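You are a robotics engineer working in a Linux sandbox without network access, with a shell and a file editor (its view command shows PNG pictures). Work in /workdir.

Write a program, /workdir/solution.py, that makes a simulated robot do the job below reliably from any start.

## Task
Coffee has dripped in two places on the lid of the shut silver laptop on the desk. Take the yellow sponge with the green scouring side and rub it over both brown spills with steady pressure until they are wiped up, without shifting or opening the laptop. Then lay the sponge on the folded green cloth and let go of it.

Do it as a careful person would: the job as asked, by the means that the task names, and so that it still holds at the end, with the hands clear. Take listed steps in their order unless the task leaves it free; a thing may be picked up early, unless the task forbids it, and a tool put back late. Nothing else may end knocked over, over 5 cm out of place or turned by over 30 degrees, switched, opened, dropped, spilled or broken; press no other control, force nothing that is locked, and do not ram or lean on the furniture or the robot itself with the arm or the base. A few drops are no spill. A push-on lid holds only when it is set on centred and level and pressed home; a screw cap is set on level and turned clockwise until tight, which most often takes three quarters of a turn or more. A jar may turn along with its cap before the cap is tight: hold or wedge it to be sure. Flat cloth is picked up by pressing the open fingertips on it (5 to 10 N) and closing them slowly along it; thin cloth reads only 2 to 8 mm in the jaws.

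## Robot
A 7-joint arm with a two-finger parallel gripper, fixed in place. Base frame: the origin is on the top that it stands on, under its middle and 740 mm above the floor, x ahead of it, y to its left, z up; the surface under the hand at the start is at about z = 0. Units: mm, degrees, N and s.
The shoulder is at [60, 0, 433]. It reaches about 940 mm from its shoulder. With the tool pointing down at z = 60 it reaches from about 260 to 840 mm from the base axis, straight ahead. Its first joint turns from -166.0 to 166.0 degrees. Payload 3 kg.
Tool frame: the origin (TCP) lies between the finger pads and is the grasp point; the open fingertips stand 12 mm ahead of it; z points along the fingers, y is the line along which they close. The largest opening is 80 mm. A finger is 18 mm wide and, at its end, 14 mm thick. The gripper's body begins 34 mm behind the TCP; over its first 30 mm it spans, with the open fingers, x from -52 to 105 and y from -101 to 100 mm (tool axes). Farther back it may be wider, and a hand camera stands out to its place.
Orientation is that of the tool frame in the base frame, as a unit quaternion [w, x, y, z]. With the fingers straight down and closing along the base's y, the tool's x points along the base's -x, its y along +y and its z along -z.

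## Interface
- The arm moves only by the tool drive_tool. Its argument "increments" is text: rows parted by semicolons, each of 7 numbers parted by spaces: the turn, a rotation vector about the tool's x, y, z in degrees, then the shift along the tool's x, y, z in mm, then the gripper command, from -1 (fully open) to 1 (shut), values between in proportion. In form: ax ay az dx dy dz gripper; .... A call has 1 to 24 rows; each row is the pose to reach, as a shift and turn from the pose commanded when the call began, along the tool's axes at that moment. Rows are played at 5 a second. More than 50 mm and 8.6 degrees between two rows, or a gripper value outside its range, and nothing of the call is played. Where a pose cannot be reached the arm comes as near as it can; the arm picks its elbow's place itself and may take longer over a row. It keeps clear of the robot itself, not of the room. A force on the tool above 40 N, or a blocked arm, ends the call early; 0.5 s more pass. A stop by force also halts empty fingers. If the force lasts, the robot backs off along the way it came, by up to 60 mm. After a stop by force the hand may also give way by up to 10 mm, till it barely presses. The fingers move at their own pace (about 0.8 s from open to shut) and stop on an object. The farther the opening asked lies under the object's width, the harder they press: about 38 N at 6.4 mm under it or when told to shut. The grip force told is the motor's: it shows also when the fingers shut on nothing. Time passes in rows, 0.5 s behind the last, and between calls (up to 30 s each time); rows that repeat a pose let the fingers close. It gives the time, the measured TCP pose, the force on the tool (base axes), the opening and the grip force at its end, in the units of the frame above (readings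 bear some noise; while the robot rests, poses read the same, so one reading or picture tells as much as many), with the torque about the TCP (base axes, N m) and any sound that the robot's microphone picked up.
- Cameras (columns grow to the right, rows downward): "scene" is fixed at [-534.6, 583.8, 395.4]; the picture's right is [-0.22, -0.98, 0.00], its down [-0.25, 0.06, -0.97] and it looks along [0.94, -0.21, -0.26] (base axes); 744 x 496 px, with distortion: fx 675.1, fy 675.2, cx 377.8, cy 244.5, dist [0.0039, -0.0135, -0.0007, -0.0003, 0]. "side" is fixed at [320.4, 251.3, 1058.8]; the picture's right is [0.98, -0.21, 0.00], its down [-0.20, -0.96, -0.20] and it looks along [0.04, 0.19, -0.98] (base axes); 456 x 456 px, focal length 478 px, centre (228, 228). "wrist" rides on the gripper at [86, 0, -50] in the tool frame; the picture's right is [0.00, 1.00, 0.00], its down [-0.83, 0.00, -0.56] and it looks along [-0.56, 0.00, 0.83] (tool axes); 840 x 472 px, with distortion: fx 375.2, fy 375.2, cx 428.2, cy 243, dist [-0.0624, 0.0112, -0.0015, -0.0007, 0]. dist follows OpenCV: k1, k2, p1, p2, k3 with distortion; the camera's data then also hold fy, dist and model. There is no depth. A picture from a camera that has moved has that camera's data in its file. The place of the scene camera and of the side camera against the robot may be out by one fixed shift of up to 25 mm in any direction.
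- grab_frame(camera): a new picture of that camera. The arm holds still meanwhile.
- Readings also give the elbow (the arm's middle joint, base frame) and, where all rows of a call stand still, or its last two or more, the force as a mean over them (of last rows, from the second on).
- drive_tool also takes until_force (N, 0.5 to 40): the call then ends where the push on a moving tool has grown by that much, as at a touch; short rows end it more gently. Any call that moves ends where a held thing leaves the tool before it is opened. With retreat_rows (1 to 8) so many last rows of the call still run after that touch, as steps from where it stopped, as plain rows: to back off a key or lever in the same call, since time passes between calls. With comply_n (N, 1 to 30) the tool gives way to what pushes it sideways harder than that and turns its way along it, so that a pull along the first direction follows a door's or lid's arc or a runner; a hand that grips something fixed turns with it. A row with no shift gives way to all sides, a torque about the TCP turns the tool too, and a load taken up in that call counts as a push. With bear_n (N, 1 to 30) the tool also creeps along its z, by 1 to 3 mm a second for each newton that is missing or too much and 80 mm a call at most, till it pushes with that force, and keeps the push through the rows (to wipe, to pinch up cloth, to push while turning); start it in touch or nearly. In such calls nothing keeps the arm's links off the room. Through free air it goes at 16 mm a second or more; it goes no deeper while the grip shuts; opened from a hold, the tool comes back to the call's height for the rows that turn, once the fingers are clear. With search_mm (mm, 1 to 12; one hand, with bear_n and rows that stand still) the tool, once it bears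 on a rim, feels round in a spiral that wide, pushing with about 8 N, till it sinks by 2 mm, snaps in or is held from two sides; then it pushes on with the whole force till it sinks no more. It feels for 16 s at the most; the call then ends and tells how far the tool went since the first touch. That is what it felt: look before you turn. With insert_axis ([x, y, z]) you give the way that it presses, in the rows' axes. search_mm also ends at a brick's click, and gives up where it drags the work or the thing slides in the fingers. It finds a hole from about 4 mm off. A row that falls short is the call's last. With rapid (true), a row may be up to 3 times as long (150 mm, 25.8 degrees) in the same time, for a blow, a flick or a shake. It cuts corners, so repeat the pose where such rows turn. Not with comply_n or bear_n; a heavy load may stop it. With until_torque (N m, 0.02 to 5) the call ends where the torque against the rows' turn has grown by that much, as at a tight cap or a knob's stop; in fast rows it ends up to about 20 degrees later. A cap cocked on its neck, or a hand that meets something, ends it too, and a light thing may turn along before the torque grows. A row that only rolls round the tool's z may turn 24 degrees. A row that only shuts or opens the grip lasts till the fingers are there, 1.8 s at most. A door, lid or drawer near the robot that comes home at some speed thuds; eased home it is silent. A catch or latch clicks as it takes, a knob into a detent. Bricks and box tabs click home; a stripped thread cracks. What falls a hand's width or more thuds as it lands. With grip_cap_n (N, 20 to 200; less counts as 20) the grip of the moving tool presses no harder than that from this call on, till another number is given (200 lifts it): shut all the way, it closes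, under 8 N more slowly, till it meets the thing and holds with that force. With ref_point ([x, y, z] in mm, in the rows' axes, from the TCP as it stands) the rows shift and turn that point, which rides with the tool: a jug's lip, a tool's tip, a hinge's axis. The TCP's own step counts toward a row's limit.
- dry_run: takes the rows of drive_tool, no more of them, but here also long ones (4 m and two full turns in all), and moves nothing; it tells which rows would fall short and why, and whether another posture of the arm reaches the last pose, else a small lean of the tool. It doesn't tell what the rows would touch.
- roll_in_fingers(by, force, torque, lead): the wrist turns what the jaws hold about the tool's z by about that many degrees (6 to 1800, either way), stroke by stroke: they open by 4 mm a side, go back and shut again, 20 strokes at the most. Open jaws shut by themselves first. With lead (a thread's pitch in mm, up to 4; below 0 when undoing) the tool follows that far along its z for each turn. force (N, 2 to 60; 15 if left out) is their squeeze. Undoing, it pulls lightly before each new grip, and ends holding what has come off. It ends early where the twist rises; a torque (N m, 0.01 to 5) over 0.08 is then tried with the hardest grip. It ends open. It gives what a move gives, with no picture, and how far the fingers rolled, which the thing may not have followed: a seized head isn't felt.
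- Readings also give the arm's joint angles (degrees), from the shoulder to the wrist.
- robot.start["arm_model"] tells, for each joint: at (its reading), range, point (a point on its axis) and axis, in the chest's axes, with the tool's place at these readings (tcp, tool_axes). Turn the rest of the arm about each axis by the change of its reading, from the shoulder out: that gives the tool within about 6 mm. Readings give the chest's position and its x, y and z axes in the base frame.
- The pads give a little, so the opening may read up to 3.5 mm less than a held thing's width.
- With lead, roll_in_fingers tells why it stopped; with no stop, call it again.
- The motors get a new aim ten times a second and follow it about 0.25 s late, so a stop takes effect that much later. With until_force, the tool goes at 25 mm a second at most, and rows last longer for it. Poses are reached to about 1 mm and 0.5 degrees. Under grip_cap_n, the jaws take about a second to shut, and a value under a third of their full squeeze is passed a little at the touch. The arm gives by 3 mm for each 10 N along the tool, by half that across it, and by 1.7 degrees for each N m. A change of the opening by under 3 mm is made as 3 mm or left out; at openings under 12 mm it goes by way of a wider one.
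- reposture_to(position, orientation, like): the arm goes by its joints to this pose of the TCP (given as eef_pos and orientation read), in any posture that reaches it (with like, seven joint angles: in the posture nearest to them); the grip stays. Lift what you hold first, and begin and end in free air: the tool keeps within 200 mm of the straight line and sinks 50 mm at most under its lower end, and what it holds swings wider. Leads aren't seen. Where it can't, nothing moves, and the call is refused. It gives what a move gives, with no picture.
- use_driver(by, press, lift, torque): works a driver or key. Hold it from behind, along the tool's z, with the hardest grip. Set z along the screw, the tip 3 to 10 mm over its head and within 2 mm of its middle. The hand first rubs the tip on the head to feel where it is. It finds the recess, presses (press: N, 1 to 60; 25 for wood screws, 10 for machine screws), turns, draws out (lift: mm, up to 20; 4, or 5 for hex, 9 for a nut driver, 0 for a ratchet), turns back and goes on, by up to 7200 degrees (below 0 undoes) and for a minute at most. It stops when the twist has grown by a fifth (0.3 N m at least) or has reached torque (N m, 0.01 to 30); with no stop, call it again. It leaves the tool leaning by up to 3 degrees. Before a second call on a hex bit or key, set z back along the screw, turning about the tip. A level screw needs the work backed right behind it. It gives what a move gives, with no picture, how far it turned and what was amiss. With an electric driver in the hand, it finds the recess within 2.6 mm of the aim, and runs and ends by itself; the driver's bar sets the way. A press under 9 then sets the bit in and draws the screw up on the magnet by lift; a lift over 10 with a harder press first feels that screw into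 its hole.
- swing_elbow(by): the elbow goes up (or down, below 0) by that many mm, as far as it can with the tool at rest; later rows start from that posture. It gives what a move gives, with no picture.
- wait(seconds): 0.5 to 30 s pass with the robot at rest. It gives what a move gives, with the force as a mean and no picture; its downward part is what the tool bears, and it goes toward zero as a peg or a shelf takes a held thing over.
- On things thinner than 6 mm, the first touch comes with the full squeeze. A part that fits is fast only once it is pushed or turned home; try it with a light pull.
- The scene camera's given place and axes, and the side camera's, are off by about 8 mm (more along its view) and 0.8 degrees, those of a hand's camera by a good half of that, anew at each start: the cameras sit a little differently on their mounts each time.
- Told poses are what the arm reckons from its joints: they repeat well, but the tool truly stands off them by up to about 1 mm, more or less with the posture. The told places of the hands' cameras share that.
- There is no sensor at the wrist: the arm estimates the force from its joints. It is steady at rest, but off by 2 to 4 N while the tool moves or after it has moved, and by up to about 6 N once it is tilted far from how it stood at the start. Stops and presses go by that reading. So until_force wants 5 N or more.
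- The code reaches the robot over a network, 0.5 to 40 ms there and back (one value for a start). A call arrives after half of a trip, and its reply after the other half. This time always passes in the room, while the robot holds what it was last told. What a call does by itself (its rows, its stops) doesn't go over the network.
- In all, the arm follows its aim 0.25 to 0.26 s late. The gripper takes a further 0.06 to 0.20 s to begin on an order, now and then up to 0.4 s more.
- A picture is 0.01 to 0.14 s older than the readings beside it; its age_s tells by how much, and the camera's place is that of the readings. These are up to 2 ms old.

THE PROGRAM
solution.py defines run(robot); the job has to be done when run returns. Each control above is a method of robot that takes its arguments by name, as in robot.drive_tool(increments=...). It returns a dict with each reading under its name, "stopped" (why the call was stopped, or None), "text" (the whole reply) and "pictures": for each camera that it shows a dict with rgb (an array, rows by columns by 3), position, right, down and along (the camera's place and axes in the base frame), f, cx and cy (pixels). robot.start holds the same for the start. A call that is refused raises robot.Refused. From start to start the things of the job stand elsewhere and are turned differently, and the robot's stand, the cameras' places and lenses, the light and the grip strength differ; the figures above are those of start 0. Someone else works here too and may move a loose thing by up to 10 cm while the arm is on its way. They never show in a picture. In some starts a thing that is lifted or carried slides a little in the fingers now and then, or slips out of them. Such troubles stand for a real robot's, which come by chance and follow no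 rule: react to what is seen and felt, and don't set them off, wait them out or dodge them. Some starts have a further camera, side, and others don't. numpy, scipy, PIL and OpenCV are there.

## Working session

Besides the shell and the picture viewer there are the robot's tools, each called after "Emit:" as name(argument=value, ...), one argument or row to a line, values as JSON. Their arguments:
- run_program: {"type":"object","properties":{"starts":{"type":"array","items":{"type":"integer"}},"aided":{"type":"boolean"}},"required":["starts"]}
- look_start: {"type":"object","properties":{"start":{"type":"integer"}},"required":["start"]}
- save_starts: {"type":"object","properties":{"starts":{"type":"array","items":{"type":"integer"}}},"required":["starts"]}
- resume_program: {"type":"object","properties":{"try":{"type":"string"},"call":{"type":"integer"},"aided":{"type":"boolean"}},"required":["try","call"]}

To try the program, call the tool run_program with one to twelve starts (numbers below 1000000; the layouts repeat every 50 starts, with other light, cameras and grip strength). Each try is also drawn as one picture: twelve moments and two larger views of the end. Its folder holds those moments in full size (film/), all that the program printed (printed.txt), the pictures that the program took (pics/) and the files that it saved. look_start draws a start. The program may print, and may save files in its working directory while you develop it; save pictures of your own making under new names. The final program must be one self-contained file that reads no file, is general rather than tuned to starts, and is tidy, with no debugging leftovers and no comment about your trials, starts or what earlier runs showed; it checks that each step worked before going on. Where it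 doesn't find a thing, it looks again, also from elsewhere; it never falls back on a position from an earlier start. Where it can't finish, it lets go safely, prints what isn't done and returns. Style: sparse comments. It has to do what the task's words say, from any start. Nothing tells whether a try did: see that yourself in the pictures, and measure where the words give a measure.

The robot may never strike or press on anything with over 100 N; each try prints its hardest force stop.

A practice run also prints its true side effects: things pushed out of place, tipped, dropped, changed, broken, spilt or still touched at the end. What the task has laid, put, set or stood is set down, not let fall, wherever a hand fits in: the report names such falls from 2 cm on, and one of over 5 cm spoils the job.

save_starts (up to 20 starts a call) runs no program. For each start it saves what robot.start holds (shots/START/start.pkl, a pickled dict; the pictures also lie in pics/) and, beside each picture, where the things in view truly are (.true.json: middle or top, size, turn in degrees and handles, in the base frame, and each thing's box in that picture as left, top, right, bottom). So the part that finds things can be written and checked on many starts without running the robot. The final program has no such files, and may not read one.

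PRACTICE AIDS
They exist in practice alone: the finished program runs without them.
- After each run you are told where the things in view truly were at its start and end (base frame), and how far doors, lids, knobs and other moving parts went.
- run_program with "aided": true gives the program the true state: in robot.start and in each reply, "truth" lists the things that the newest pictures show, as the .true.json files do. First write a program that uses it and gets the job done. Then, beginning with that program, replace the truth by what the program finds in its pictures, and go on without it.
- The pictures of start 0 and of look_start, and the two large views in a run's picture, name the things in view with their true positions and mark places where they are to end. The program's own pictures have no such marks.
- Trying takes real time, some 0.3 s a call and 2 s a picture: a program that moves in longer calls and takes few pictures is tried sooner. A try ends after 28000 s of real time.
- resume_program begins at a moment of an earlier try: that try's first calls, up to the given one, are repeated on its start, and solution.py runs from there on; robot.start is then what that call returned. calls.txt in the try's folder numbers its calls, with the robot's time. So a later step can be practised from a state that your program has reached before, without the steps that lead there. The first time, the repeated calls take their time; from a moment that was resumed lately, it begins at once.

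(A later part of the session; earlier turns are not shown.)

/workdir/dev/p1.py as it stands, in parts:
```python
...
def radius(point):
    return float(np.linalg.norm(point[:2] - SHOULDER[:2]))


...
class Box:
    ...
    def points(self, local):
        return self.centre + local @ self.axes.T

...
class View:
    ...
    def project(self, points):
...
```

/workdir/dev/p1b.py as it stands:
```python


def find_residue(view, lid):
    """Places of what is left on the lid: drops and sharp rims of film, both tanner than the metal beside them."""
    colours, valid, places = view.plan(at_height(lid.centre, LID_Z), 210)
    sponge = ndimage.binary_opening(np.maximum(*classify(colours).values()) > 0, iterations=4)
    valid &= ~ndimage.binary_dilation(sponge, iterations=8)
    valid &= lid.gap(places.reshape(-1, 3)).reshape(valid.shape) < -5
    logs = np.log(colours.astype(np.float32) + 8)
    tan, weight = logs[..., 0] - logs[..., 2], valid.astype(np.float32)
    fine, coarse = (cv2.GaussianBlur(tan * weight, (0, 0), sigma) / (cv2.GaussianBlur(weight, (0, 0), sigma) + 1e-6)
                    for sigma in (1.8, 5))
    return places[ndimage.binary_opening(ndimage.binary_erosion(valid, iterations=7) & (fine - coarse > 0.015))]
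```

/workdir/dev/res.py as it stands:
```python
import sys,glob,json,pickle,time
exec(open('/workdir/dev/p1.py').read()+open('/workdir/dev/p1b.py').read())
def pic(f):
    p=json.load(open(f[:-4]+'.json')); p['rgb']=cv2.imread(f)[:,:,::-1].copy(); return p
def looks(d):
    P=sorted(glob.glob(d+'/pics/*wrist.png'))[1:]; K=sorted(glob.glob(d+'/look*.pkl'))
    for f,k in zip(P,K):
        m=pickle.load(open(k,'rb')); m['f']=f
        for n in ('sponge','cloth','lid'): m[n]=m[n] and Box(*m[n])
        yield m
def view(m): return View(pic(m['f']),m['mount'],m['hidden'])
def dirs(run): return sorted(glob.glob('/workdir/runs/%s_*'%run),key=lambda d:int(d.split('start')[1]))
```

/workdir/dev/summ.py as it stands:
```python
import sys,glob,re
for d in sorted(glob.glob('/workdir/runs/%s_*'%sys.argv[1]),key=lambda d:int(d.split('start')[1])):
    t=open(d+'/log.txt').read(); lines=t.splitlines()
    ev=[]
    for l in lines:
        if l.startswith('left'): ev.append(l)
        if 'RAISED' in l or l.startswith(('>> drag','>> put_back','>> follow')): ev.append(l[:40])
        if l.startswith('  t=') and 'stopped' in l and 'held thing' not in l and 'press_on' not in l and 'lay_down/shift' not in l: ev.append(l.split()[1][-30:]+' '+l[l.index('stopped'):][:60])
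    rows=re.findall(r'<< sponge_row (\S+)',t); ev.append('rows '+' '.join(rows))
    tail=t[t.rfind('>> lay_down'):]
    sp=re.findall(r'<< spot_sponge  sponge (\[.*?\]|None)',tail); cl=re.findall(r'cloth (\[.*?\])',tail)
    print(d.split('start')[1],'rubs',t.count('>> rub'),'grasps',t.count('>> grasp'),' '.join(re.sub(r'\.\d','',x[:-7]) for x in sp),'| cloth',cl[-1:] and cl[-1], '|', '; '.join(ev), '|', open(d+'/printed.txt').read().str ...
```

Emit:
run_program(
  starts=[52,62,64,68,72,81,53,51,77,87,89,117],
)

```text
start 52: the program ran to its end; ended at 182 s after 119 calls; force stops 0; side effects: none; picture: runs/021_start52/film.png
truly, at the start (base frame, mm): sponge middle [249.0, 368.0, 16.0]; folded cleaning cloth middle [504.0, 541.0, 10.0], turned 42.0 degrees; laptop lid middle [382.0, 197.0, 24.0], turned to -0.0 degrees (shut 0.0, open 125.0); laptop middle [383.0, 197.0, 8.0], turned -135.0 degrees; document envelope middle [753.0, 408.0, 222.0], turned -134.0 degrees; agenda middle [756.0, 400.0, 207.0], turned -134.0 degrees; magazine middle [761.0, 402.0, 215.0], turned -134.0 degrees; report middle [761.0, 403.0, 197.0], turned -133.0 degrees; document envelope middle [753.0, 413.0, 155.0], turned -136.0 degrees; stuffed envelope middle [764.0, 404.0, 227.0], turned -138.0 degrees; time book middle [761.0, 404.0, 135.0], turned -133.0 degrees; stuffed envelope middle [763.0, 418.0, 161.0], turned -132.0 degrees; magazine middle [755.0, 398.0, 97.0], turned -133.0 degrees; report middle [770.0, 410.0, 145.0], turned -133.0 degrees; stuffed envelope middle [760.0, 412.0, 103.0], turned -136.0 degrees; diary middle [757.0, 410.0, 88.0], turned -135.0 degrees
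truly, at the end (base frame, mm): sponge middle [502.0, 549.0, 36.0]; folded cleaning cloth middle [504.0, 541.0, 10.0], turned 42.0 degrees; laptop lid middle [382.0, 197.0, 24.0], turned to -0.0 degrees (shut 0.0, open 125.0); laptop middle [383.0, 197.0, 8.0], turned -135.0 degrees; document envelope middle [753.0, 408.0, 222.0], turned -134.0 degrees; document envelope middle [753.0, 413.0, 155.0], turned -136.0 degrees; agenda middle [756.0, 400.0, 207.0], turned -134.0 degrees; report middle [761.0, 403.0, 197.0], turned -133.0 degrees; magazine middle [761.0, 402.0, 215.0], turned -134.0 degrees; stuffed envelope middle [763.0, 418.0, 161.0], turned -132.0 degrees; stuffed envelope middle [764.0, 404.0, 227.0], turned -138.0 degrees; time book middle [761.0, 404.0, 135.0], turned -133.0 degrees; magazine middle [755.0, 398.0, 97.0], turned -133.0 degrees; stuffed envelope middle [760.0, 412.0, 103.0], turned -136.0 degrees; diary middle [757.0, 410.0, 88.0], turned -135.0 degrees; report middle [770.0, 410.0, 145.0], turned -133.0 degrees
truly, parts that move: laptop lid turns from 0 (shut) to 125 (open) degrees: -0 at the start, -0 to -0 on the way, -0 at the end; desk window left crank turns from 0 (shut) to 1440 (open) degrees: 0 at the start, 0 to 0 on the way, 0 at the end

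start 62: the program ran to its end; ended at 183 s after 120 calls; force stops 0; side effects: none; picture: runs/021_start62/film.png
truly, at the start (base frame, mm): sponge middle [135.0, 310.0, 16.0]; folded cleaning cloth middle [454.0, 574.0, 10.0], turned 19.0 degrees; document envelope middle [718.0, 444.0, 222.0], turned -134.0 degrees; agenda middle [720.0, 435.0, 207.0], turned -134.0 degrees; stuffed envelope middle [729.0, 439.0, 227.0], turned -138.0 degrees; magazine middle [726.0, 438.0, 215.0], turned -134.0 degrees; report middle [725.0, 438.0, 197.0], turned -133.0 degrees; laptop lid middle [347.0, 233.0, 24.0], turned to -0.0 degrees (shut 0.0, open 125.0); document envelope middle [718.0, 448.0, 155.0], turned -136.0 degrees; stuffed envelope middle [727.0, 454.0, 161.0], turned -132.0 degrees; laptop middle [348.0, 232.0, 8.0], turned -135.0 degrees; time book middle [725.0, 439.0, 135.0], turned -133.0 degrees; report middle [734.0, 446.0, 145.0], turned -133.0 degrees; magazine middle [720.0, 433.0, 97.0], turned -133.0 degrees; stuffed envelope middle [724.0, 447.0, 103.0], turned -136.0 degrees; desk window left crank middle [599.0, -12.0, 365.0], turned to 0.0 degrees (shut 0.0, open 1440.0)
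truly, at the end (base frame, mm): sponge middle [457.0, 576.0, 36.0]; folded cleaning cloth middle [454.0, 574.0, 10.0], turned 19.0 degrees; laptop lid middle [347.0, 233.0, 24.0], turned to -0.0 degrees (shut 0.0, open 125.0); laptop middle [348.0, 232.0, 8.0], turned -135.0 degrees; document envelope middle [718.0, 444.0, 222.0], turned -134.0 degrees; agenda middle [720.0, 435.0, 207.0], turned -134.0 degrees; document envelope middle [718.0, 448.0, 155.0], turned -136.0 degrees; report middle [725.0, 438.0, 197.0], turned -133.0 degrees; magazine middle [726.0, 438.0, 215.0], turned -134.0 degrees; stuffed envelope middle [729.0, 439.0, 227.0], turned -138.0 degrees; stuffed envelope middle [727.0, 454.0, 161.0], turned -132.0 degrees; time book middle [725.0, 439.0, 135.0], turned -133.0 degrees; magazine middle [720.0, 433.0, 97.0], turned -133.0 degrees; stuffed envelope middle [724.0, 447.0, 103.0], turned -136.0 degrees; diary middle [721.0, 445.0, 88.0], turned -135.0 degrees; report middle [734.0, 446.0, 145.0], turned -133.0 degrees
truly, parts that move: laptop lid turns from 0 (shut) to 125 (open) degrees: -0 at the start, -0 to -0 on the way, -0 at the end; desk window left crank turns from 0 (shut) to 1440 (open) degrees: 0 at the start, 0 to 0 on the way, 0 at the end

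start 64: the program ran to its end; ended at 192 s after 118 calls; force stops 0; side effects: none; picture: runs/021_start64/film.png
truly, at the start (base frame, mm): sponge middle [265.0, 424.0, 16.0]; folded cleaning cloth middle [558.0, 655.0, 10.0], turned 151.0 degrees
truly, at the end (base frame, mm): sponge middle [556.0, 650.0, 36.0]; folded cleaning cloth middle [558.0, 655.0, 10.0], turned 151.0 degrees; laptop lid middle [382.0, 268.0, 24.0], turned to -0.0 degrees (shut 0.0, open 125.0); laptop middle [383.0, 267.0, 8.0], turned -135.0 degrees; computer mouse middle [197.0, 103.0, 17.0], turned -53.0 degrees; document envelope middle [753.0, 479.0, 222.0], turned -134.0 degrees; agenda middle [756.0, 470.0, 207.0], turned -134.0 degrees; document envelope middle [753.0, 483.0, 155.0], turned -136.0 degrees; report middle [761.0, 474.0, 197.0], turned -133.0 degrees; magazine middle [761.0, 473.0, 215.0], turned -134.0 degrees; stuffed envelope middle [764.0, 474.0, 227.0], turned -138.0 degrees; time book middle [761.0, 474.0, 135.0], turned -133.0 degrees; stuffed envelope middle [763.0, 489.0, 161.0], turned -132.0 degrees; magazine middle [755.0, 469.0, 97.0], turned -133.0 degrees; stuffed envelope middle [760.0, 483.0, 103.0], turned -136.0 degrees; diary middle [757.0, 481.0, 88.0], turned -135.0 degrees
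truly, parts that move: laptop lid turns from 0 (shut) to 125 (open) degrees: -0 at the start, -0 to -0 on the way, -0 at the end; desk window left crank turns from 0 (shut) to 1440 (open) degrees: 0 at the start, 0 to 0 on the way, 0 at the end

start 68: the program ran to its end; ended at 192 s after 120 calls; force stops 0; side effects: none; picture: runs/021_start68/film.png
truly, at the start (base frame, mm): sponge middle [351.0, 501.0, 16.0]; folded cleaning cloth middle [479.0, 618.0, 10.0], turned 144.0 degrees; laptop lid middle [383.0, 268.0, 24.0], turned to -0.0 degrees (shut 0.0, open 125.0); laptop middle [383.0, 267.0, 8.0], turned -135.0 degrees; computer mouse middle [197.0, 103.0, 17.0], turned -53.0 degrees; pencil middle [398.0, -49.0, 82.0], turned -90.0 degrees; document envelope middle [754.0, 479.0, 222.0], turned -134.0 degrees; agenda middle [756.0, 470.0, 207.0], turned -134.0 degrees; ballpoint pen middle [381.0, -58.0, 78.0], turned -30.0 degrees; ballpoint pen middle [416.0, -56.0, 78.0], turned -150.0 degrees; magazine middle [761.0, 473.0, 215.0], turned -134.0 degrees; report middle [761.0, 474.0, 197.0], turned -133.0 degrees; document envelope middle [753.0, 483.0, 155.0], turned -136.0 degrees; stuffed envelope middle [764.0, 474.0, 227.0], turned -138.0 degrees
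truly, at the end (base frame, mm): sponge middle [477.0, 616.0, 37.0]; folded cleaning cloth middle [479.0, 618.0, 10.0], turned 144.0 degrees; laptop lid middle [383.0, 268.0, 24.0], turned to -0.0 degrees (shut 0.0, open 125.0); laptop middle [383.0, 267.0, 8.0], turned -135.0 degrees; computer mouse middle [197.0, 103.0, 17.0], turned -53.0 degrees; document envelope middle [754.0, 479.0, 222.0], turned -134.0 degrees; agenda middle [756.0, 470.0, 207.0], turned -134.0 degrees; document envelope middle [753.0, 483.0, 155.0], turned -136.0 degrees; report middle [761.0, 474.0, 197.0], turned -133.0 degrees; magazine middle [761.0, 473.0, 215.0], turned -134.0 degrees; stuffed envelope middle [764.0, 474.0, 227.0], turned -138.0 degrees; time book middle [761.0, 474.0, 135.0], turned -133.0 degrees
truly, parts that move: laptop lid turns from 0 (shut) to 125 (open) degrees: -0 at the start, -0 to -0 on the way, -0 at the end; desk window left crank turns from 0 (shut) to 1440 (open) degrees: 0 at the start, 0 to 0 on the way, 0 at the end

start 72: the program ran to its end; ended at 183 s after 115 calls; force stops 0; side effects: none; picture: runs/021_start72/film.png
truly, at the start (base frame, mm): sponge middle [214.0, 337.0, 16.0]; folded cleaning cloth middle [526.0, 593.0, 10.0], turned -89.0 degrees; pencil middle [434.0, -84.0, 82.0], turned -90.0 degrees; ballpoint pen middle [452.0, -91.0, 78.0], turned -150.0 degrees; ballpoint pen middle [453.0, -111.0, 78.0], turned 150.0 degrees; ballpoint pen middle [417.0, -93.0, 78.0], turned -30.0 degrees; pencil middle [436.0, -121.0, 82.0], turned 90.0 degrees; ballpoint pen middle [418.0, -114.0, 78.0], turned 30.0 degrees; pen mug middle [423.0, -114.0, 52.0], turned -45.0 degrees; desk window left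 crank middle [670.0, -12.0, 365.0], turned to 0.0 degrees (shut 0.0, open 1440.0); phone stand middle [300.0, -194.0, 43.0], turned -135.0 degrees; laptop lid middle [418.0, 233.0, 24.0], turned to -0.0 degrees (shut 0.0, open 125.0); laptop middle [419.0, 232.0, 8.0], turned -135.0 degrees; computer mouse middle [233.0, 67.0, 17.0], turned -53.0 degrees
truly, at the end (base frame, mm): sponge middle [529.0, 588.0, 36.0]; folded cleaning cloth middle [526.0, 593.0, 10.0], turned -89.0 degrees; laptop lid middle [418.0, 233.0, 24.0], turned to -0.0 degrees (shut 0.0, open 125.0); laptop middle [419.0, 232.0, 8.0], turned -135.0 degrees; computer mouse middle [233.0, 67.0, 17.0], turned -53.0 degrees; document envelope middle [789.0, 444.0, 222.0], turned -134.0 degrees; agenda middle [791.0, 435.0, 207.0], turned -134.0 degrees; document envelope middle [788.0, 448.0, 155.0], turned -136.0 degrees; report middle [796.0, 439.0, 197.0], turned -133.0 degrees; magazine middle [796.0, 438.0, 215.0], turned -134.0 degrees
truly, parts that move: desk window left crank turns from 0 (shut) to 1440 (open) degrees: 0 at the start, 0 to 0 on the way, 0 at the end; laptop lid turns from 0 (shut) to 125 (open) degrees: -0 at the start, -0 to -0 on the way, -0 at the end

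start 81: the program ran to its end; ended at 187 s after 118 calls; force stops 0; side effects: none; picture: runs/021_start81/film.png
truly, at the start (base frame, mm): sponge middle [230.0, 317.0, 16.0]; folded cleaning cloth middle [589.0, 610.0, 10.0], turned -70.0 degrees; laptop lid middle [382.0, 197.0, 24.0], turned to -0.0 degrees (shut 0.0, open 125.0); laptop middle [383.0, 197.0, 8.0], turned -135.0 degrees; document envelope middle [753.0, 408.0, 222.0], turned -134.0 degrees; agenda middle [756.0, 400.0, 207.0], turned -134.0 degrees; magazine middle [761.0, 402.0, 215.0], turned -134.0 degrees; stuffed envelope middle [764.0, 404.0, 227.0], turned -138.0 degrees; report middle [761.0, 403.0, 197.0], turned -133.0 degrees; document envelope middle [753.0, 413.0, 155.0], turned -136.0 degrees; stuffed envelope middle [763.0, 418.0, 161.0], turned -132.0 degrees; time book middle [761.0, 404.0, 135.0], turned -133.0 degrees; report middle [770.0, 410.0, 145.0], turned -133.0 degrees; magazine middle [755.0, 398.0, 97.0], turned -133.0 degrees; stuffed envelope middle [760.0, 412.0, 103.0], turned -136.0 degrees; diary middle [757.0, 410.0, 88.0], turned -135.0 degrees
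truly, at the end (base frame, mm): sponge middle [590.0, 606.0, 36.0]; folded cleaning cloth middle [589.0, 610.0, 10.0], turned -70.0 degrees; laptop lid middle [382.0, 197.0, 24.0], turned to -0.0 degrees (shut 0.0, open 125.0); laptop middle [383.0, 197.0, 8.0], turned -135.0 degrees; document envelope middle [753.0, 408.0, 222.0], turned -134.0 degrees; agenda middle [756.0, 400.0, 207.0], turned -134.0 degrees; document envelope middle [753.0, 413.0, 155.0], turned -136.0 degrees; report middle [761.0, 403.0, 197.0], turned -133.0 degrees; magazine middle [761.0, 402.0, 215.0], turned -134.0 degrees; stuffed envelope middle [764.0, 404.0, 227.0], turned -138.0 degrees; stuffed envelope middle [763.0, 418.0, 161.0], turned -132.0 degrees; time book middle [761.0, 404.0, 135.0], turned -133.0 degrees; magazine middle [755.0, 398.0, 97.0], turned -133.0 degrees; stuffed envelope middle [760.0, 412.0, 103.0], turned -136.0 degrees; diary middle [757.0, 410.0, 88.0], turned -135.0 degrees; report middle [770.0, 410.0, 145.0], turned -133.0 degrees
truly, parts that move: laptop lid turns from 0 (shut) to 125 (open) degrees: -0 at the start, -0 to -0 on the way, -0 at the end; desk window left crank turns from 0 (shut) to 1440 (open) degrees: 0 at the start, 0 to 0 on the way, 0 at the end

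start 53: the program ran to its end; ended at 191 s after 119 calls; force stops 0; side effects: none; picture: runs/021_start53/film.png
truly, at the start (base frame, mm): sponge middle [337.0, 518.0, 16.0]; folded cleaning cloth middle [575.0, 691.0, 10.0], turned -72.0 degrees; laptop lid middle [347.0, 233.0, 24.0], turned to -0.0 degrees (shut 0.0, open 125.0); laptop middle [348.0, 232.0, 8.0], turned -135.0 degrees; computer mouse middle [162.0, 67.0, 17.0], turned -53.0 degrees
truly, at the end (base frame, mm): sponge middle [573.0, 686.0, 37.0]; folded cleaning cloth middle [575.0, 691.0, 10.0], turned -72.0 degrees; laptop lid middle [347.0, 233.0, 24.0], turned to -0.0 degrees (shut 0.0, open 125.0); laptop middle [348.0, 232.0, 8.0], turned -135.0 degrees; document envelope middle [718.0, 443.0, 222.0], turned -134.0 degrees; agenda middle [721.0, 435.0, 207.0], turned -134.0 degrees; document envelope middle [718.0, 448.0, 155.0], turned -136.0 degrees; report middle [725.0, 438.0, 197.0], turned -133.0 degrees; magazine middle [726.0, 437.0, 215.0], turned -134.0 degrees; stuffed envelope middle [729.0, 439.0, 227.0], turned -138.0 degrees; stuffed envelope middle [727.0, 453.0, 161.0], turned -132.0 degrees; time book middle [725.0, 439.0, 135.0], turned -133.0 degrees; magazine middle [720.0, 433.0, 97.0], turned -133.0 degrees; stuffed envelope middle [725.0, 447.0, 103.0], turned -136.0 degrees; diary middle [721.0, 445.0, 88.0], turned -135.0 degrees; report middle [734.0, 445.0, 145.0], turned -133.0 degrees
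truly, parts that move: laptop lid turns from 0 (shut) to 125 (open) degrees: -0 at the start, -0 to -0 on the way, -0 at the end; desk window left crank turns from 0 (shut) to 1440 (open) degrees: 0 at the start, 0 to 0 on the way, 0 at the end

start 51: the program ran to its end; ended at 193 s after 121 calls; force stops 0; side effects: sponge was let fall 2 cm into its place; picture: runs/021_start51/film.png
truly, at the start (base frame, mm): sponge middle [365.0, 437.0, 16.0]; folded cleaning cloth middle [610.0, 648.0, 10.0], turned -43.0 degrees; laptop lid middle [418.0, 233.0, 24.0], turned to -0.0 degrees (shut 0.0, open 125.0); laptop middle [419.0, 232.0, 8.0], turned -135.0 degrees; computer mouse middle [233.0, 67.0, 17.0], turned -53.0 degrees
truly, at the end (base frame, mm): sponge middle [603.0, 638.0, 36.0]; folded cleaning cloth middle [610.0, 648.0, 10.0], turned -43.0 degrees; laptop lid middle [418.0, 233.0, 24.0], turned to -0.0 degrees (shut 0.0, open 125.0); laptop middle [419.0, 232.0, 8.0], turned -135.0 degrees; computer mouse middle [233.0, 67.0, 17.0], turned -53.0 degrees; document envelope middle [789.0, 443.0, 222.0], turned -134.0 degrees; agenda middle [791.0, 435.0, 207.0], turned -134.0 degrees; document envelope middle [788.0, 448.0, 155.0], turned -136.0 degrees; report middle [796.0, 438.0, 197.0], turned -133.0 degrees; magazine middle [796.0, 437.0, 215.0], turned -134.0 degrees; stuffed envelope middle [800.0, 439.0, 227.0], turned -138.0 degrees; time book middle [796.0, 439.0, 135.0], turned -133.0 degrees; stuffed envelope middle [798.0, 453.0, 161.0], turned -132.0 degrees; magazine middle [791.0, 433.0, 97.0], turned -133.0 degrees; stuffed envelope middle [795.0, 447.0, 103.0], turned -136.0 degrees; diary middle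 [792.0, 445.0, 88.0], turned -135.0 degrees
truly, parts that move: laptop lid turns from 0 (shut) to 125 (open) degrees: -0 at the start, -0 to -0 on the way, -0 at the end; desk window left crank turns from 0 (shut) to 1440 (open) degrees: 0 at the start, 0 to 0 on the way, 0 at the end

start 77: the program ran to its end; ended at 189 s after 119 calls; force stops 0; side effects: none; picture: runs/021_start77/film.png
truly, at the start (base frame, mm): sponge middle [239.0, 446.0, 16.0]; folded cleaning cloth middle [515.0, 635.0, 10.0], turned 57.0 degrees
truly, at the end (base frame, mm): sponge middle [513.0, 639.0, 36.0]; folded cleaning cloth middle [515.0, 635.0, 10.0], turned 57.0 degrees; laptop lid middle [382.0, 268.0, 24.0], turned to -0.0 degrees (shut 0.0, open 125.0); laptop middle [383.0, 267.0, 8.0], turned -135.0 degrees; computer mouse middle [197.0, 103.0, 17.0], turned -53.0 degrees; document envelope middle [753.0, 479.0, 222.0], turned -134.0 degrees; agenda middle [756.0, 470.0, 207.0], turned -134.0 degrees; document envelope middle [753.0, 483.0, 155.0], turned -136.0 degrees; report middle [761.0, 474.0, 197.0], turned -133.0 degrees; magazine middle [761.0, 473.0, 215.0], turned -134.0 degrees; stuffed envelope middle [764.0, 474.0, 227.0], turned -138.0 degrees; time book middle [761.0, 474.0, 135.0], turned -133.0 degrees; magazine middle [755.0, 469.0, 97.0], turned -133.0 degrees; stuffed envelope middle [760.0, 483.0, 103.0], turned -136.0 degrees; diary middle [757.0, 481.0, 88.0], turned -135.0 degrees; report middle [770.0, 481.0, 145.0], turned -133.0 degrees
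truly, parts that move: laptop lid turns from 0 (shut) to 125 (open) degrees: -0 at the start, -0 to -0 on the way, -0 at the end; desk window left crank turns from 0 (shut) to 1440 (open) degrees: 0 at the start, 0 to 0 on the way, 0 at the end

start 87: the program ran to its end; ended at 187 s after 124 calls; force stops 0; side effects: none; picture: runs/021_start87/film.png
truly, at the start (base frame, mm): sponge middle [261.0, 442.0, 16.0]; folded cleaning cloth middle [475.0, 574.0, 10.0], turned -76.0 degrees; laptop lid middle [347.0, 233.0, 24.0], turned to -0.0 degrees (shut 0.0, open 125.0); laptop middle [348.0, 232.0, 8.0], turned -135.0 degrees; agenda middle [721.0, 435.0, 207.0], turned -134.0 degrees; document envelope middle [718.0, 443.0, 222.0], turned -134.0 degrees; magazine middle [726.0, 437.0, 215.0], turned -134.0 degrees; report middle [725.0, 438.0, 197.0], turned -133.0 degrees; stuffed envelope middle [729.0, 439.0, 227.0], turned -138.0 degrees; document envelope middle [718.0, 448.0, 155.0], turned -136.0 degrees; time book middle [725.0, 439.0, 135.0], turned -133.0 degrees; stuffed envelope middle [727.0, 453.0, 161.0], turned -132.0 degrees; computer mouse middle [162.0, 67.0, 17.0], turned -53.0 degrees; magazine middle [720.0, 433.0, 97.0], turned -133.0 degrees; report middle [734.0, 445.0, 145.0], turned -133.0 degrees; stuffed envelope middle [725.0, 447.0, 103.0], turned -136.0 degrees
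truly, at the end (base frame, mm): sponge middle [478.0, 572.0, 36.0]; folded cleaning cloth middle [475.0, 574.0, 10.0], turned -76.0 degrees; laptop lid middle [347.0, 233.0, 24.0], turned to -0.0 degrees (shut 0.0, open 125.0); laptop middle [348.0, 232.0, 8.0], turned -135.0 degrees; document envelope middle [718.0, 443.0, 222.0], turned -134.0 degrees; agenda middle [721.0, 435.0, 207.0], turned -134.0 degrees; document envelope middle [718.0, 448.0, 155.0], turned -136.0 degrees; report middle [725.0, 438.0, 197.0], turned -133.0 degrees; magazine middle [726.0, 437.0, 215.0], turned -134.0 degrees; stuffed envelope middle [729.0, 439.0, 227.0], turned -138.0 degrees; stuffed envelope middle [727.0, 453.0, 161.0], turned -132.0 degrees; time book middle [725.0, 439.0, 135.0], turned -133.0 degrees; magazine middle [720.0, 433.0, 97.0], turned -133.0 degrees; stuffed envelope middle [725.0, 447.0, 103.0], turned -136.0 degrees; diary middle [721.0, 445.0, 88.0], turned -135.0 degrees; report middle [734.0, 445.0, 145.0], turned -133.0 degrees
truly, parts that move: laptop lid turns from 0 (shut) to 125 (open) degrees: -0 at the start, -0 to -0 on the way, -0 at the end

start 89: the program ran to its end; ended at 182 s after 116 calls; force stops 0; side effects: none; picture: runs/021_start89/film.png
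truly, at the start (base frame, mm): sponge middle [322.0, 404.0, 16.0]; folded cleaning cloth middle [527.0, 595.0, 10.0], turned -12.0 degrees; desk window left crank middle [670.0, -12.0, 365.0], turned to 0.0 degrees (shut 0.0, open 1440.0); pencil middle [434.0, -84.0, 82.0], turned -90.0 degrees; ballpoint pen middle [452.0, -91.0, 78.0], turned -150.0 degrees; ballpoint pen middle [417.0, -94.0, 78.0], turned -30.0 degrees; ballpoint pen middle [453.0, -112.0, 78.0], turned 150.0 degrees; pencil middle [436.0, -121.0, 82.0], turned 90.0 degrees; ballpoint pen middle [418.0, -114.0, 78.0], turned 30.0 degrees; laptop lid middle [418.0, 233.0, 24.0], turned to -0.0 degrees (shut 0.0, open 125.0); pen mug middle [423.0, -115.0, 52.0], turned -45.0 degrees; laptop middle [419.0, 232.0, 8.0], turned -135.0 degrees; computer mouse middle [233.0, 67.0, 17.0], turned -53.0 degrees; phone stand middle [300.0, -194.0, 43.0], turned -135.0 degrees
truly, at the end (base frame, mm): sponge middle [528.0, 591.0, 36.0]; folded cleaning cloth middle [527.0, 595.0, 10.0], turned -12.0 degrees; laptop lid middle [418.0, 233.0, 24.0], turned to -0.0 degrees (shut 0.0, open 125.0); laptop middle [419.0, 232.0, 8.0], turned -135.0 degrees; computer mouse middle [233.0, 67.0, 17.0], turned -53.0 degrees; document envelope middle [789.0, 443.0, 222.0], turned -134.0 degrees; agenda middle [791.0, 435.0, 207.0], turned -134.0 degrees; document envelope middle [788.0, 448.0, 155.0], turned -136.0 degrees; report middle [796.0, 438.0, 197.0], turned -133.0 degrees; magazine middle [796.0, 437.0, 215.0], turned -134.0 degrees
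truly, parts that move: desk window left crank turns from 0 (shut) to 1440 (open) degrees: 0 at the start, 0 to 0 on the way, 0 at the end; laptop lid turns from 0 (shut) to 125 (open) degrees: -0 at the start, -0 to -0 on the way, -0 at the end

start 117: the program ran to its end; ended at 185 s after 118 calls; force stops 0; side effects: none; picture: runs/021_start117/film.png
truly, at the start (base frame, mm): sponge middle [288.0, 420.0, 16.0]; folded cleaning cloth middle [588.0, 662.0, 10.0], turned 107.0 degrees; laptop lid middle [418.0, 233.0, 24.0], turned to -0.0 degrees (shut 0.0, open 125.0); laptop middle [419.0, 232.0, 8.0], turned -135.0 degrees; computer mouse middle [233.0, 67.0, 17.0], turned -53.0 degrees; document envelope middle [789.0, 443.0, 222.0], turned -134.0 degrees; agenda middle [791.0, 435.0, 207.0], turned -134.0 degrees; magazine middle [796.0, 437.0, 215.0], turned -134.0 degrees; pencil middle [434.0, -84.0, 82.0], turned -90.0 degrees; stuffed envelope middle [800.0, 439.0, 227.0], turned -138.0 degrees; report middle [796.0, 438.0, 197.0], turned -133.0 degrees; ballpoint pen middle [417.0, -94.0, 78.0], turned -30.0 degrees; document envelope middle [788.0, 448.0, 155.0], turned -136.0 degrees
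truly, at the end (base frame, mm): sponge middle [587.0, 646.0, 36.0]; folded cleaning cloth middle [588.0, 662.0, 10.0], turned 107.0 degrees; laptop lid middle [418.0, 233.0, 24.0], turned to -0.0 degrees (shut 0.0, open 125.0); laptop middle [419.0, 232.0, 8.0], turned -135.0 degrees; computer mouse middle [233.0, 67.0, 17.0], turned -53.0 degrees; document envelope middle [789.0, 443.0, 222.0], turned -134.0 degrees; agenda middle [791.0, 435.0, 207.0], turned -134.0 degrees; document envelope middle [788.0, 448.0, 155.0], turned -136.0 degrees; report middle [796.0, 438.0, 197.0], turned -133.0 degrees; magazine middle [796.0, 437.0, 215.0], turned -134.0 degrees; stuffed envelope middle [800.0, 439.0, 227.0], turned -138.0 degrees; time book middle [796.0, 439.0, 135.0], turned -133.0 degrees; stuffed envelope middle [798.0, 453.0, 161.0], turned -132.0 degrees
truly, parts that move: laptop lid turns from 0 (shut) to 125 (open) degrees: -0 at the start, -0 to -0 on the way, -0 at the end
```

```bash
cd /workdir/dev; python3 summ.py 021
```

```text
51 rubs 8 grasps 1 [605 638 [605 638 | cloth [609.3 643.7   9.5] | rows 148 203 | 
52 rubs 8 grasps 1 [505 549 [504 549 | cloth [502.9 545.9   9.5] | rows 203 272 | 
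53 rubs 8 grasps 1 [574.  685 [574.  685 | cloth [576.4 688.3   9.5] | rows 158 213 | 
62 rubs 8 grasps 1 [460.  576 [460.  576 | cloth [455.9 576.5   9.5] | rows 198 264 | 
64 rubs 8 grasps 1 [558 650 [558 650 | cloth [556.6 650.8   9.5] | rows 184 248 | 
68 rubs 8 grasps 1 [479 616 [479 616 | cloth [477.5 615.    9.5] | rows 214 275 | 
72 rubs 8 grasps 1 [531 587.  [531 587 | cloth [529.6 591.9   9.5] | rows 189 253 | 
77 rubs 8 grasps 1 [515 638 [516 639 | cloth [512.7 637.2   9.5] | rows 188 257 | 
81 rubs 8 grasps 1 [593 605 [593 605 | cloth [590.3 606.5   9.5] | rows 207 267 | 
87 rubs 8 grasps 1 [480 573 [480 572 | cloth [475.8 574.9   9.5] | rows 188 256 | 
89 rubs 8 grasps 1 [532 590 [532 590 | cloth [530.7 591.9   9.5] | rows 166 233 | 
117 rubs 8 grasps 1 [589 645 [589 645 | cloth [586.9 659.7   9.5] | rows 168 226 | 
```

```bash
cd /workdir/dev; cat > lids.py <<'E'
exec(open('res.py').read())
ims=[]
for d in dirs(sys.argv[1]):
    L=[m for m in looks(d) if m['who']=='view_of' and m['p'][2]>170]
    if not L: continue
    lid=L[-1]['lid']; acc=np.zeros((241,345,3)); w=np.zeros((241,345))
    X,Y=np.meshgrid(np.arange(-172,173.),np.arange(-120,121.)); P=lid.points(np.stack([X,Y,0*X+14],-1))
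    last={}
    for m in L:
        sp=[s[0] for s in m['spills']]; k=int(np.argmin([abs(radius(s)+72-radius(m['p'])) for s in sp])); last.setdefault(k,[]).append(m)
    for m in [m for v in last.values() for m in v[-2:]]:
        v=view(m); px=v.project(P).astype(np.float32)
        c=cv2.remap(v.rgb,px,None,cv2.INTER_LINEAR); ok=cv2.remap(v.clear,px,None,cv2.INTER_NEAREST); wt=cv2.distanceTransform(np.pad(ok,1,mode='edge'),cv2.DIST_L2,3)[1:-1,1:-1].clip(0,30)
        acc+=c*wt[...,None]; w+=wt
    im=(acc/(w[...,None]+1e-6)).astype(np.uint8)[:,:,::-1].copy()
    for s,_ in L[-1]['spills']:
        q=((s-lid.centre)@lid.axes)[:2]+[172,120]; cv2.drawMarker(im,tuple(q.astype(int).tolist()),(255,0,0),0,5)
    cv2.putText(im,d.split('start')[1],(4,20),0,0.7,(0,0,255),2); ims.append(np.pad(im,((2,2),(2,2),(0,0))))
while len(ims)%4: ims.append(ims[0]*0)
cv2.imwrite('m.png',np.vstack([np.hstack(ims[k:k+4]) for k in range(0,len(ims),4)]))
E
python3 lids.py 021; for s in 51 53; do sed -n '/>> lay_down/,$p' ../runs/021_start$s/log.txt | grep '^  t=' | sed 's/do\/lay_down//' | cut -c1-130 | sed -n 3,8p; done; grep 'grasp' ../runs/021_start51/log.txt | grep '^  t=' | sed 's/do\/pick_up//' | cut -c1-130
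```

```text
  t=174.3 /come_to_cloth/go/travel [601.4, 634.7, 84.0] F [-3.2, 3.0, 0.7] w 46.6 5.1 q [53 77 -6 53 10 28 86]  
  t=176.2 /shift [601.0, 634.4, 75.2] F [-2.0, 2.9, 0.4] w 46.6 4.9 q [53 79 -6 51 10 28 86] stopped in row 5: the force on the to
  t=177.8 /let_go/set_opening [601.1, 634.5, 75.2] F [-1.9, 2.9, 0.6] w 79.7 0.0 q [53 79 -6 51 10 28 86]  
  t=178.7 /let_go/shift [601.1, 634.0, 81.1] F [-0.9, 3.4, 0.4] w 79.7 0.0 q [53 77 -6 53 10 28 86]  
  t=180.3 /let_go/shift [585.7, 647.0, 80.8] F [-0.4, 3.5, 1.9] w 79.7 0.1 q [55 78 -7 52 10 28 87]  
  t=182.2 /let_go/shift [586.0, 647.6, 131.2] F [-1.6, 0.9, -0.1] w 79.7 0.1 q [55 70 -7 60 10 29 87]  
  t=171.3 /come_to_cloth/go/travel [565.3, 672.6, 86.6] F [-0.2, 0.1, 1.0] w 47.3 4.3 q [54 78 -1 52  2 26 89]  
  t=174.7 /shift [565.0, 673.3, 56.9] F [1.6, -2.3, 0.2] w 47.3 4.5 q [54 84 -1 44  2 27 89]  
  t=176.2 /let_go/set_opening [565.0, 673.3, 56.8] F [1.6, -2.4, 0.1] w 80.1 0.1 q [54 84 -1 44  2 27 89]  
  t=177.2 /let_go/shift [564.9, 672.6, 62.4] F [2.2, 1.4, -0.9] w 80.1 0.0 q [54 83 -1 46  2 26 89]  
  t=178.7 /let_go/shift [549.1, 685.0, 62.3] F [3.8, -0.7, 0.3] w 80.1 0.1 q [55 83 -2 46  2 26 91]  
  t=180.5 /let_go/shift [548.9, 685.2, 112.4] F [-0.6, -1.1, -1.7] w 80.1 0.1 q [56 73 -2 56  2 26 91]  
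  t=27.6 /grasp/hover/travel [365.4, 437.3, 76.0] F [-1.1, 1.5, 1.7] w 79.9 0.0 q [ 66  39  -8 125  18  17   7]  
  t=29.8 /grasp/travel [365.9, 437.6, 55.8] F [-1.2, -0.3, 0.3] w 79.9 0.1 q [ 65  42  -7 124  20  15   4]  
  t=31.7 /grasp/travel [366.3, 437.0, 26.4] F [-0.4, 0.8, 1.2] w 79.9 0.0 q [ 65  47  -7 121  21  13   4]  
  t=33.8 /grasp/set_opening [366.4, 437.1, 26.6] F [-1.9, 0.5, 3.4] w 47.0 5.5 q [ 65  47  -7 121  21  13   4]  
  t=35.1 /grasp/rise/shift [366.1, 437.0, 87.6] F [0.2, 0.8, -1.9] w 46.8 4.7 q [ 67  37 -10 126  19  18   6]  
```

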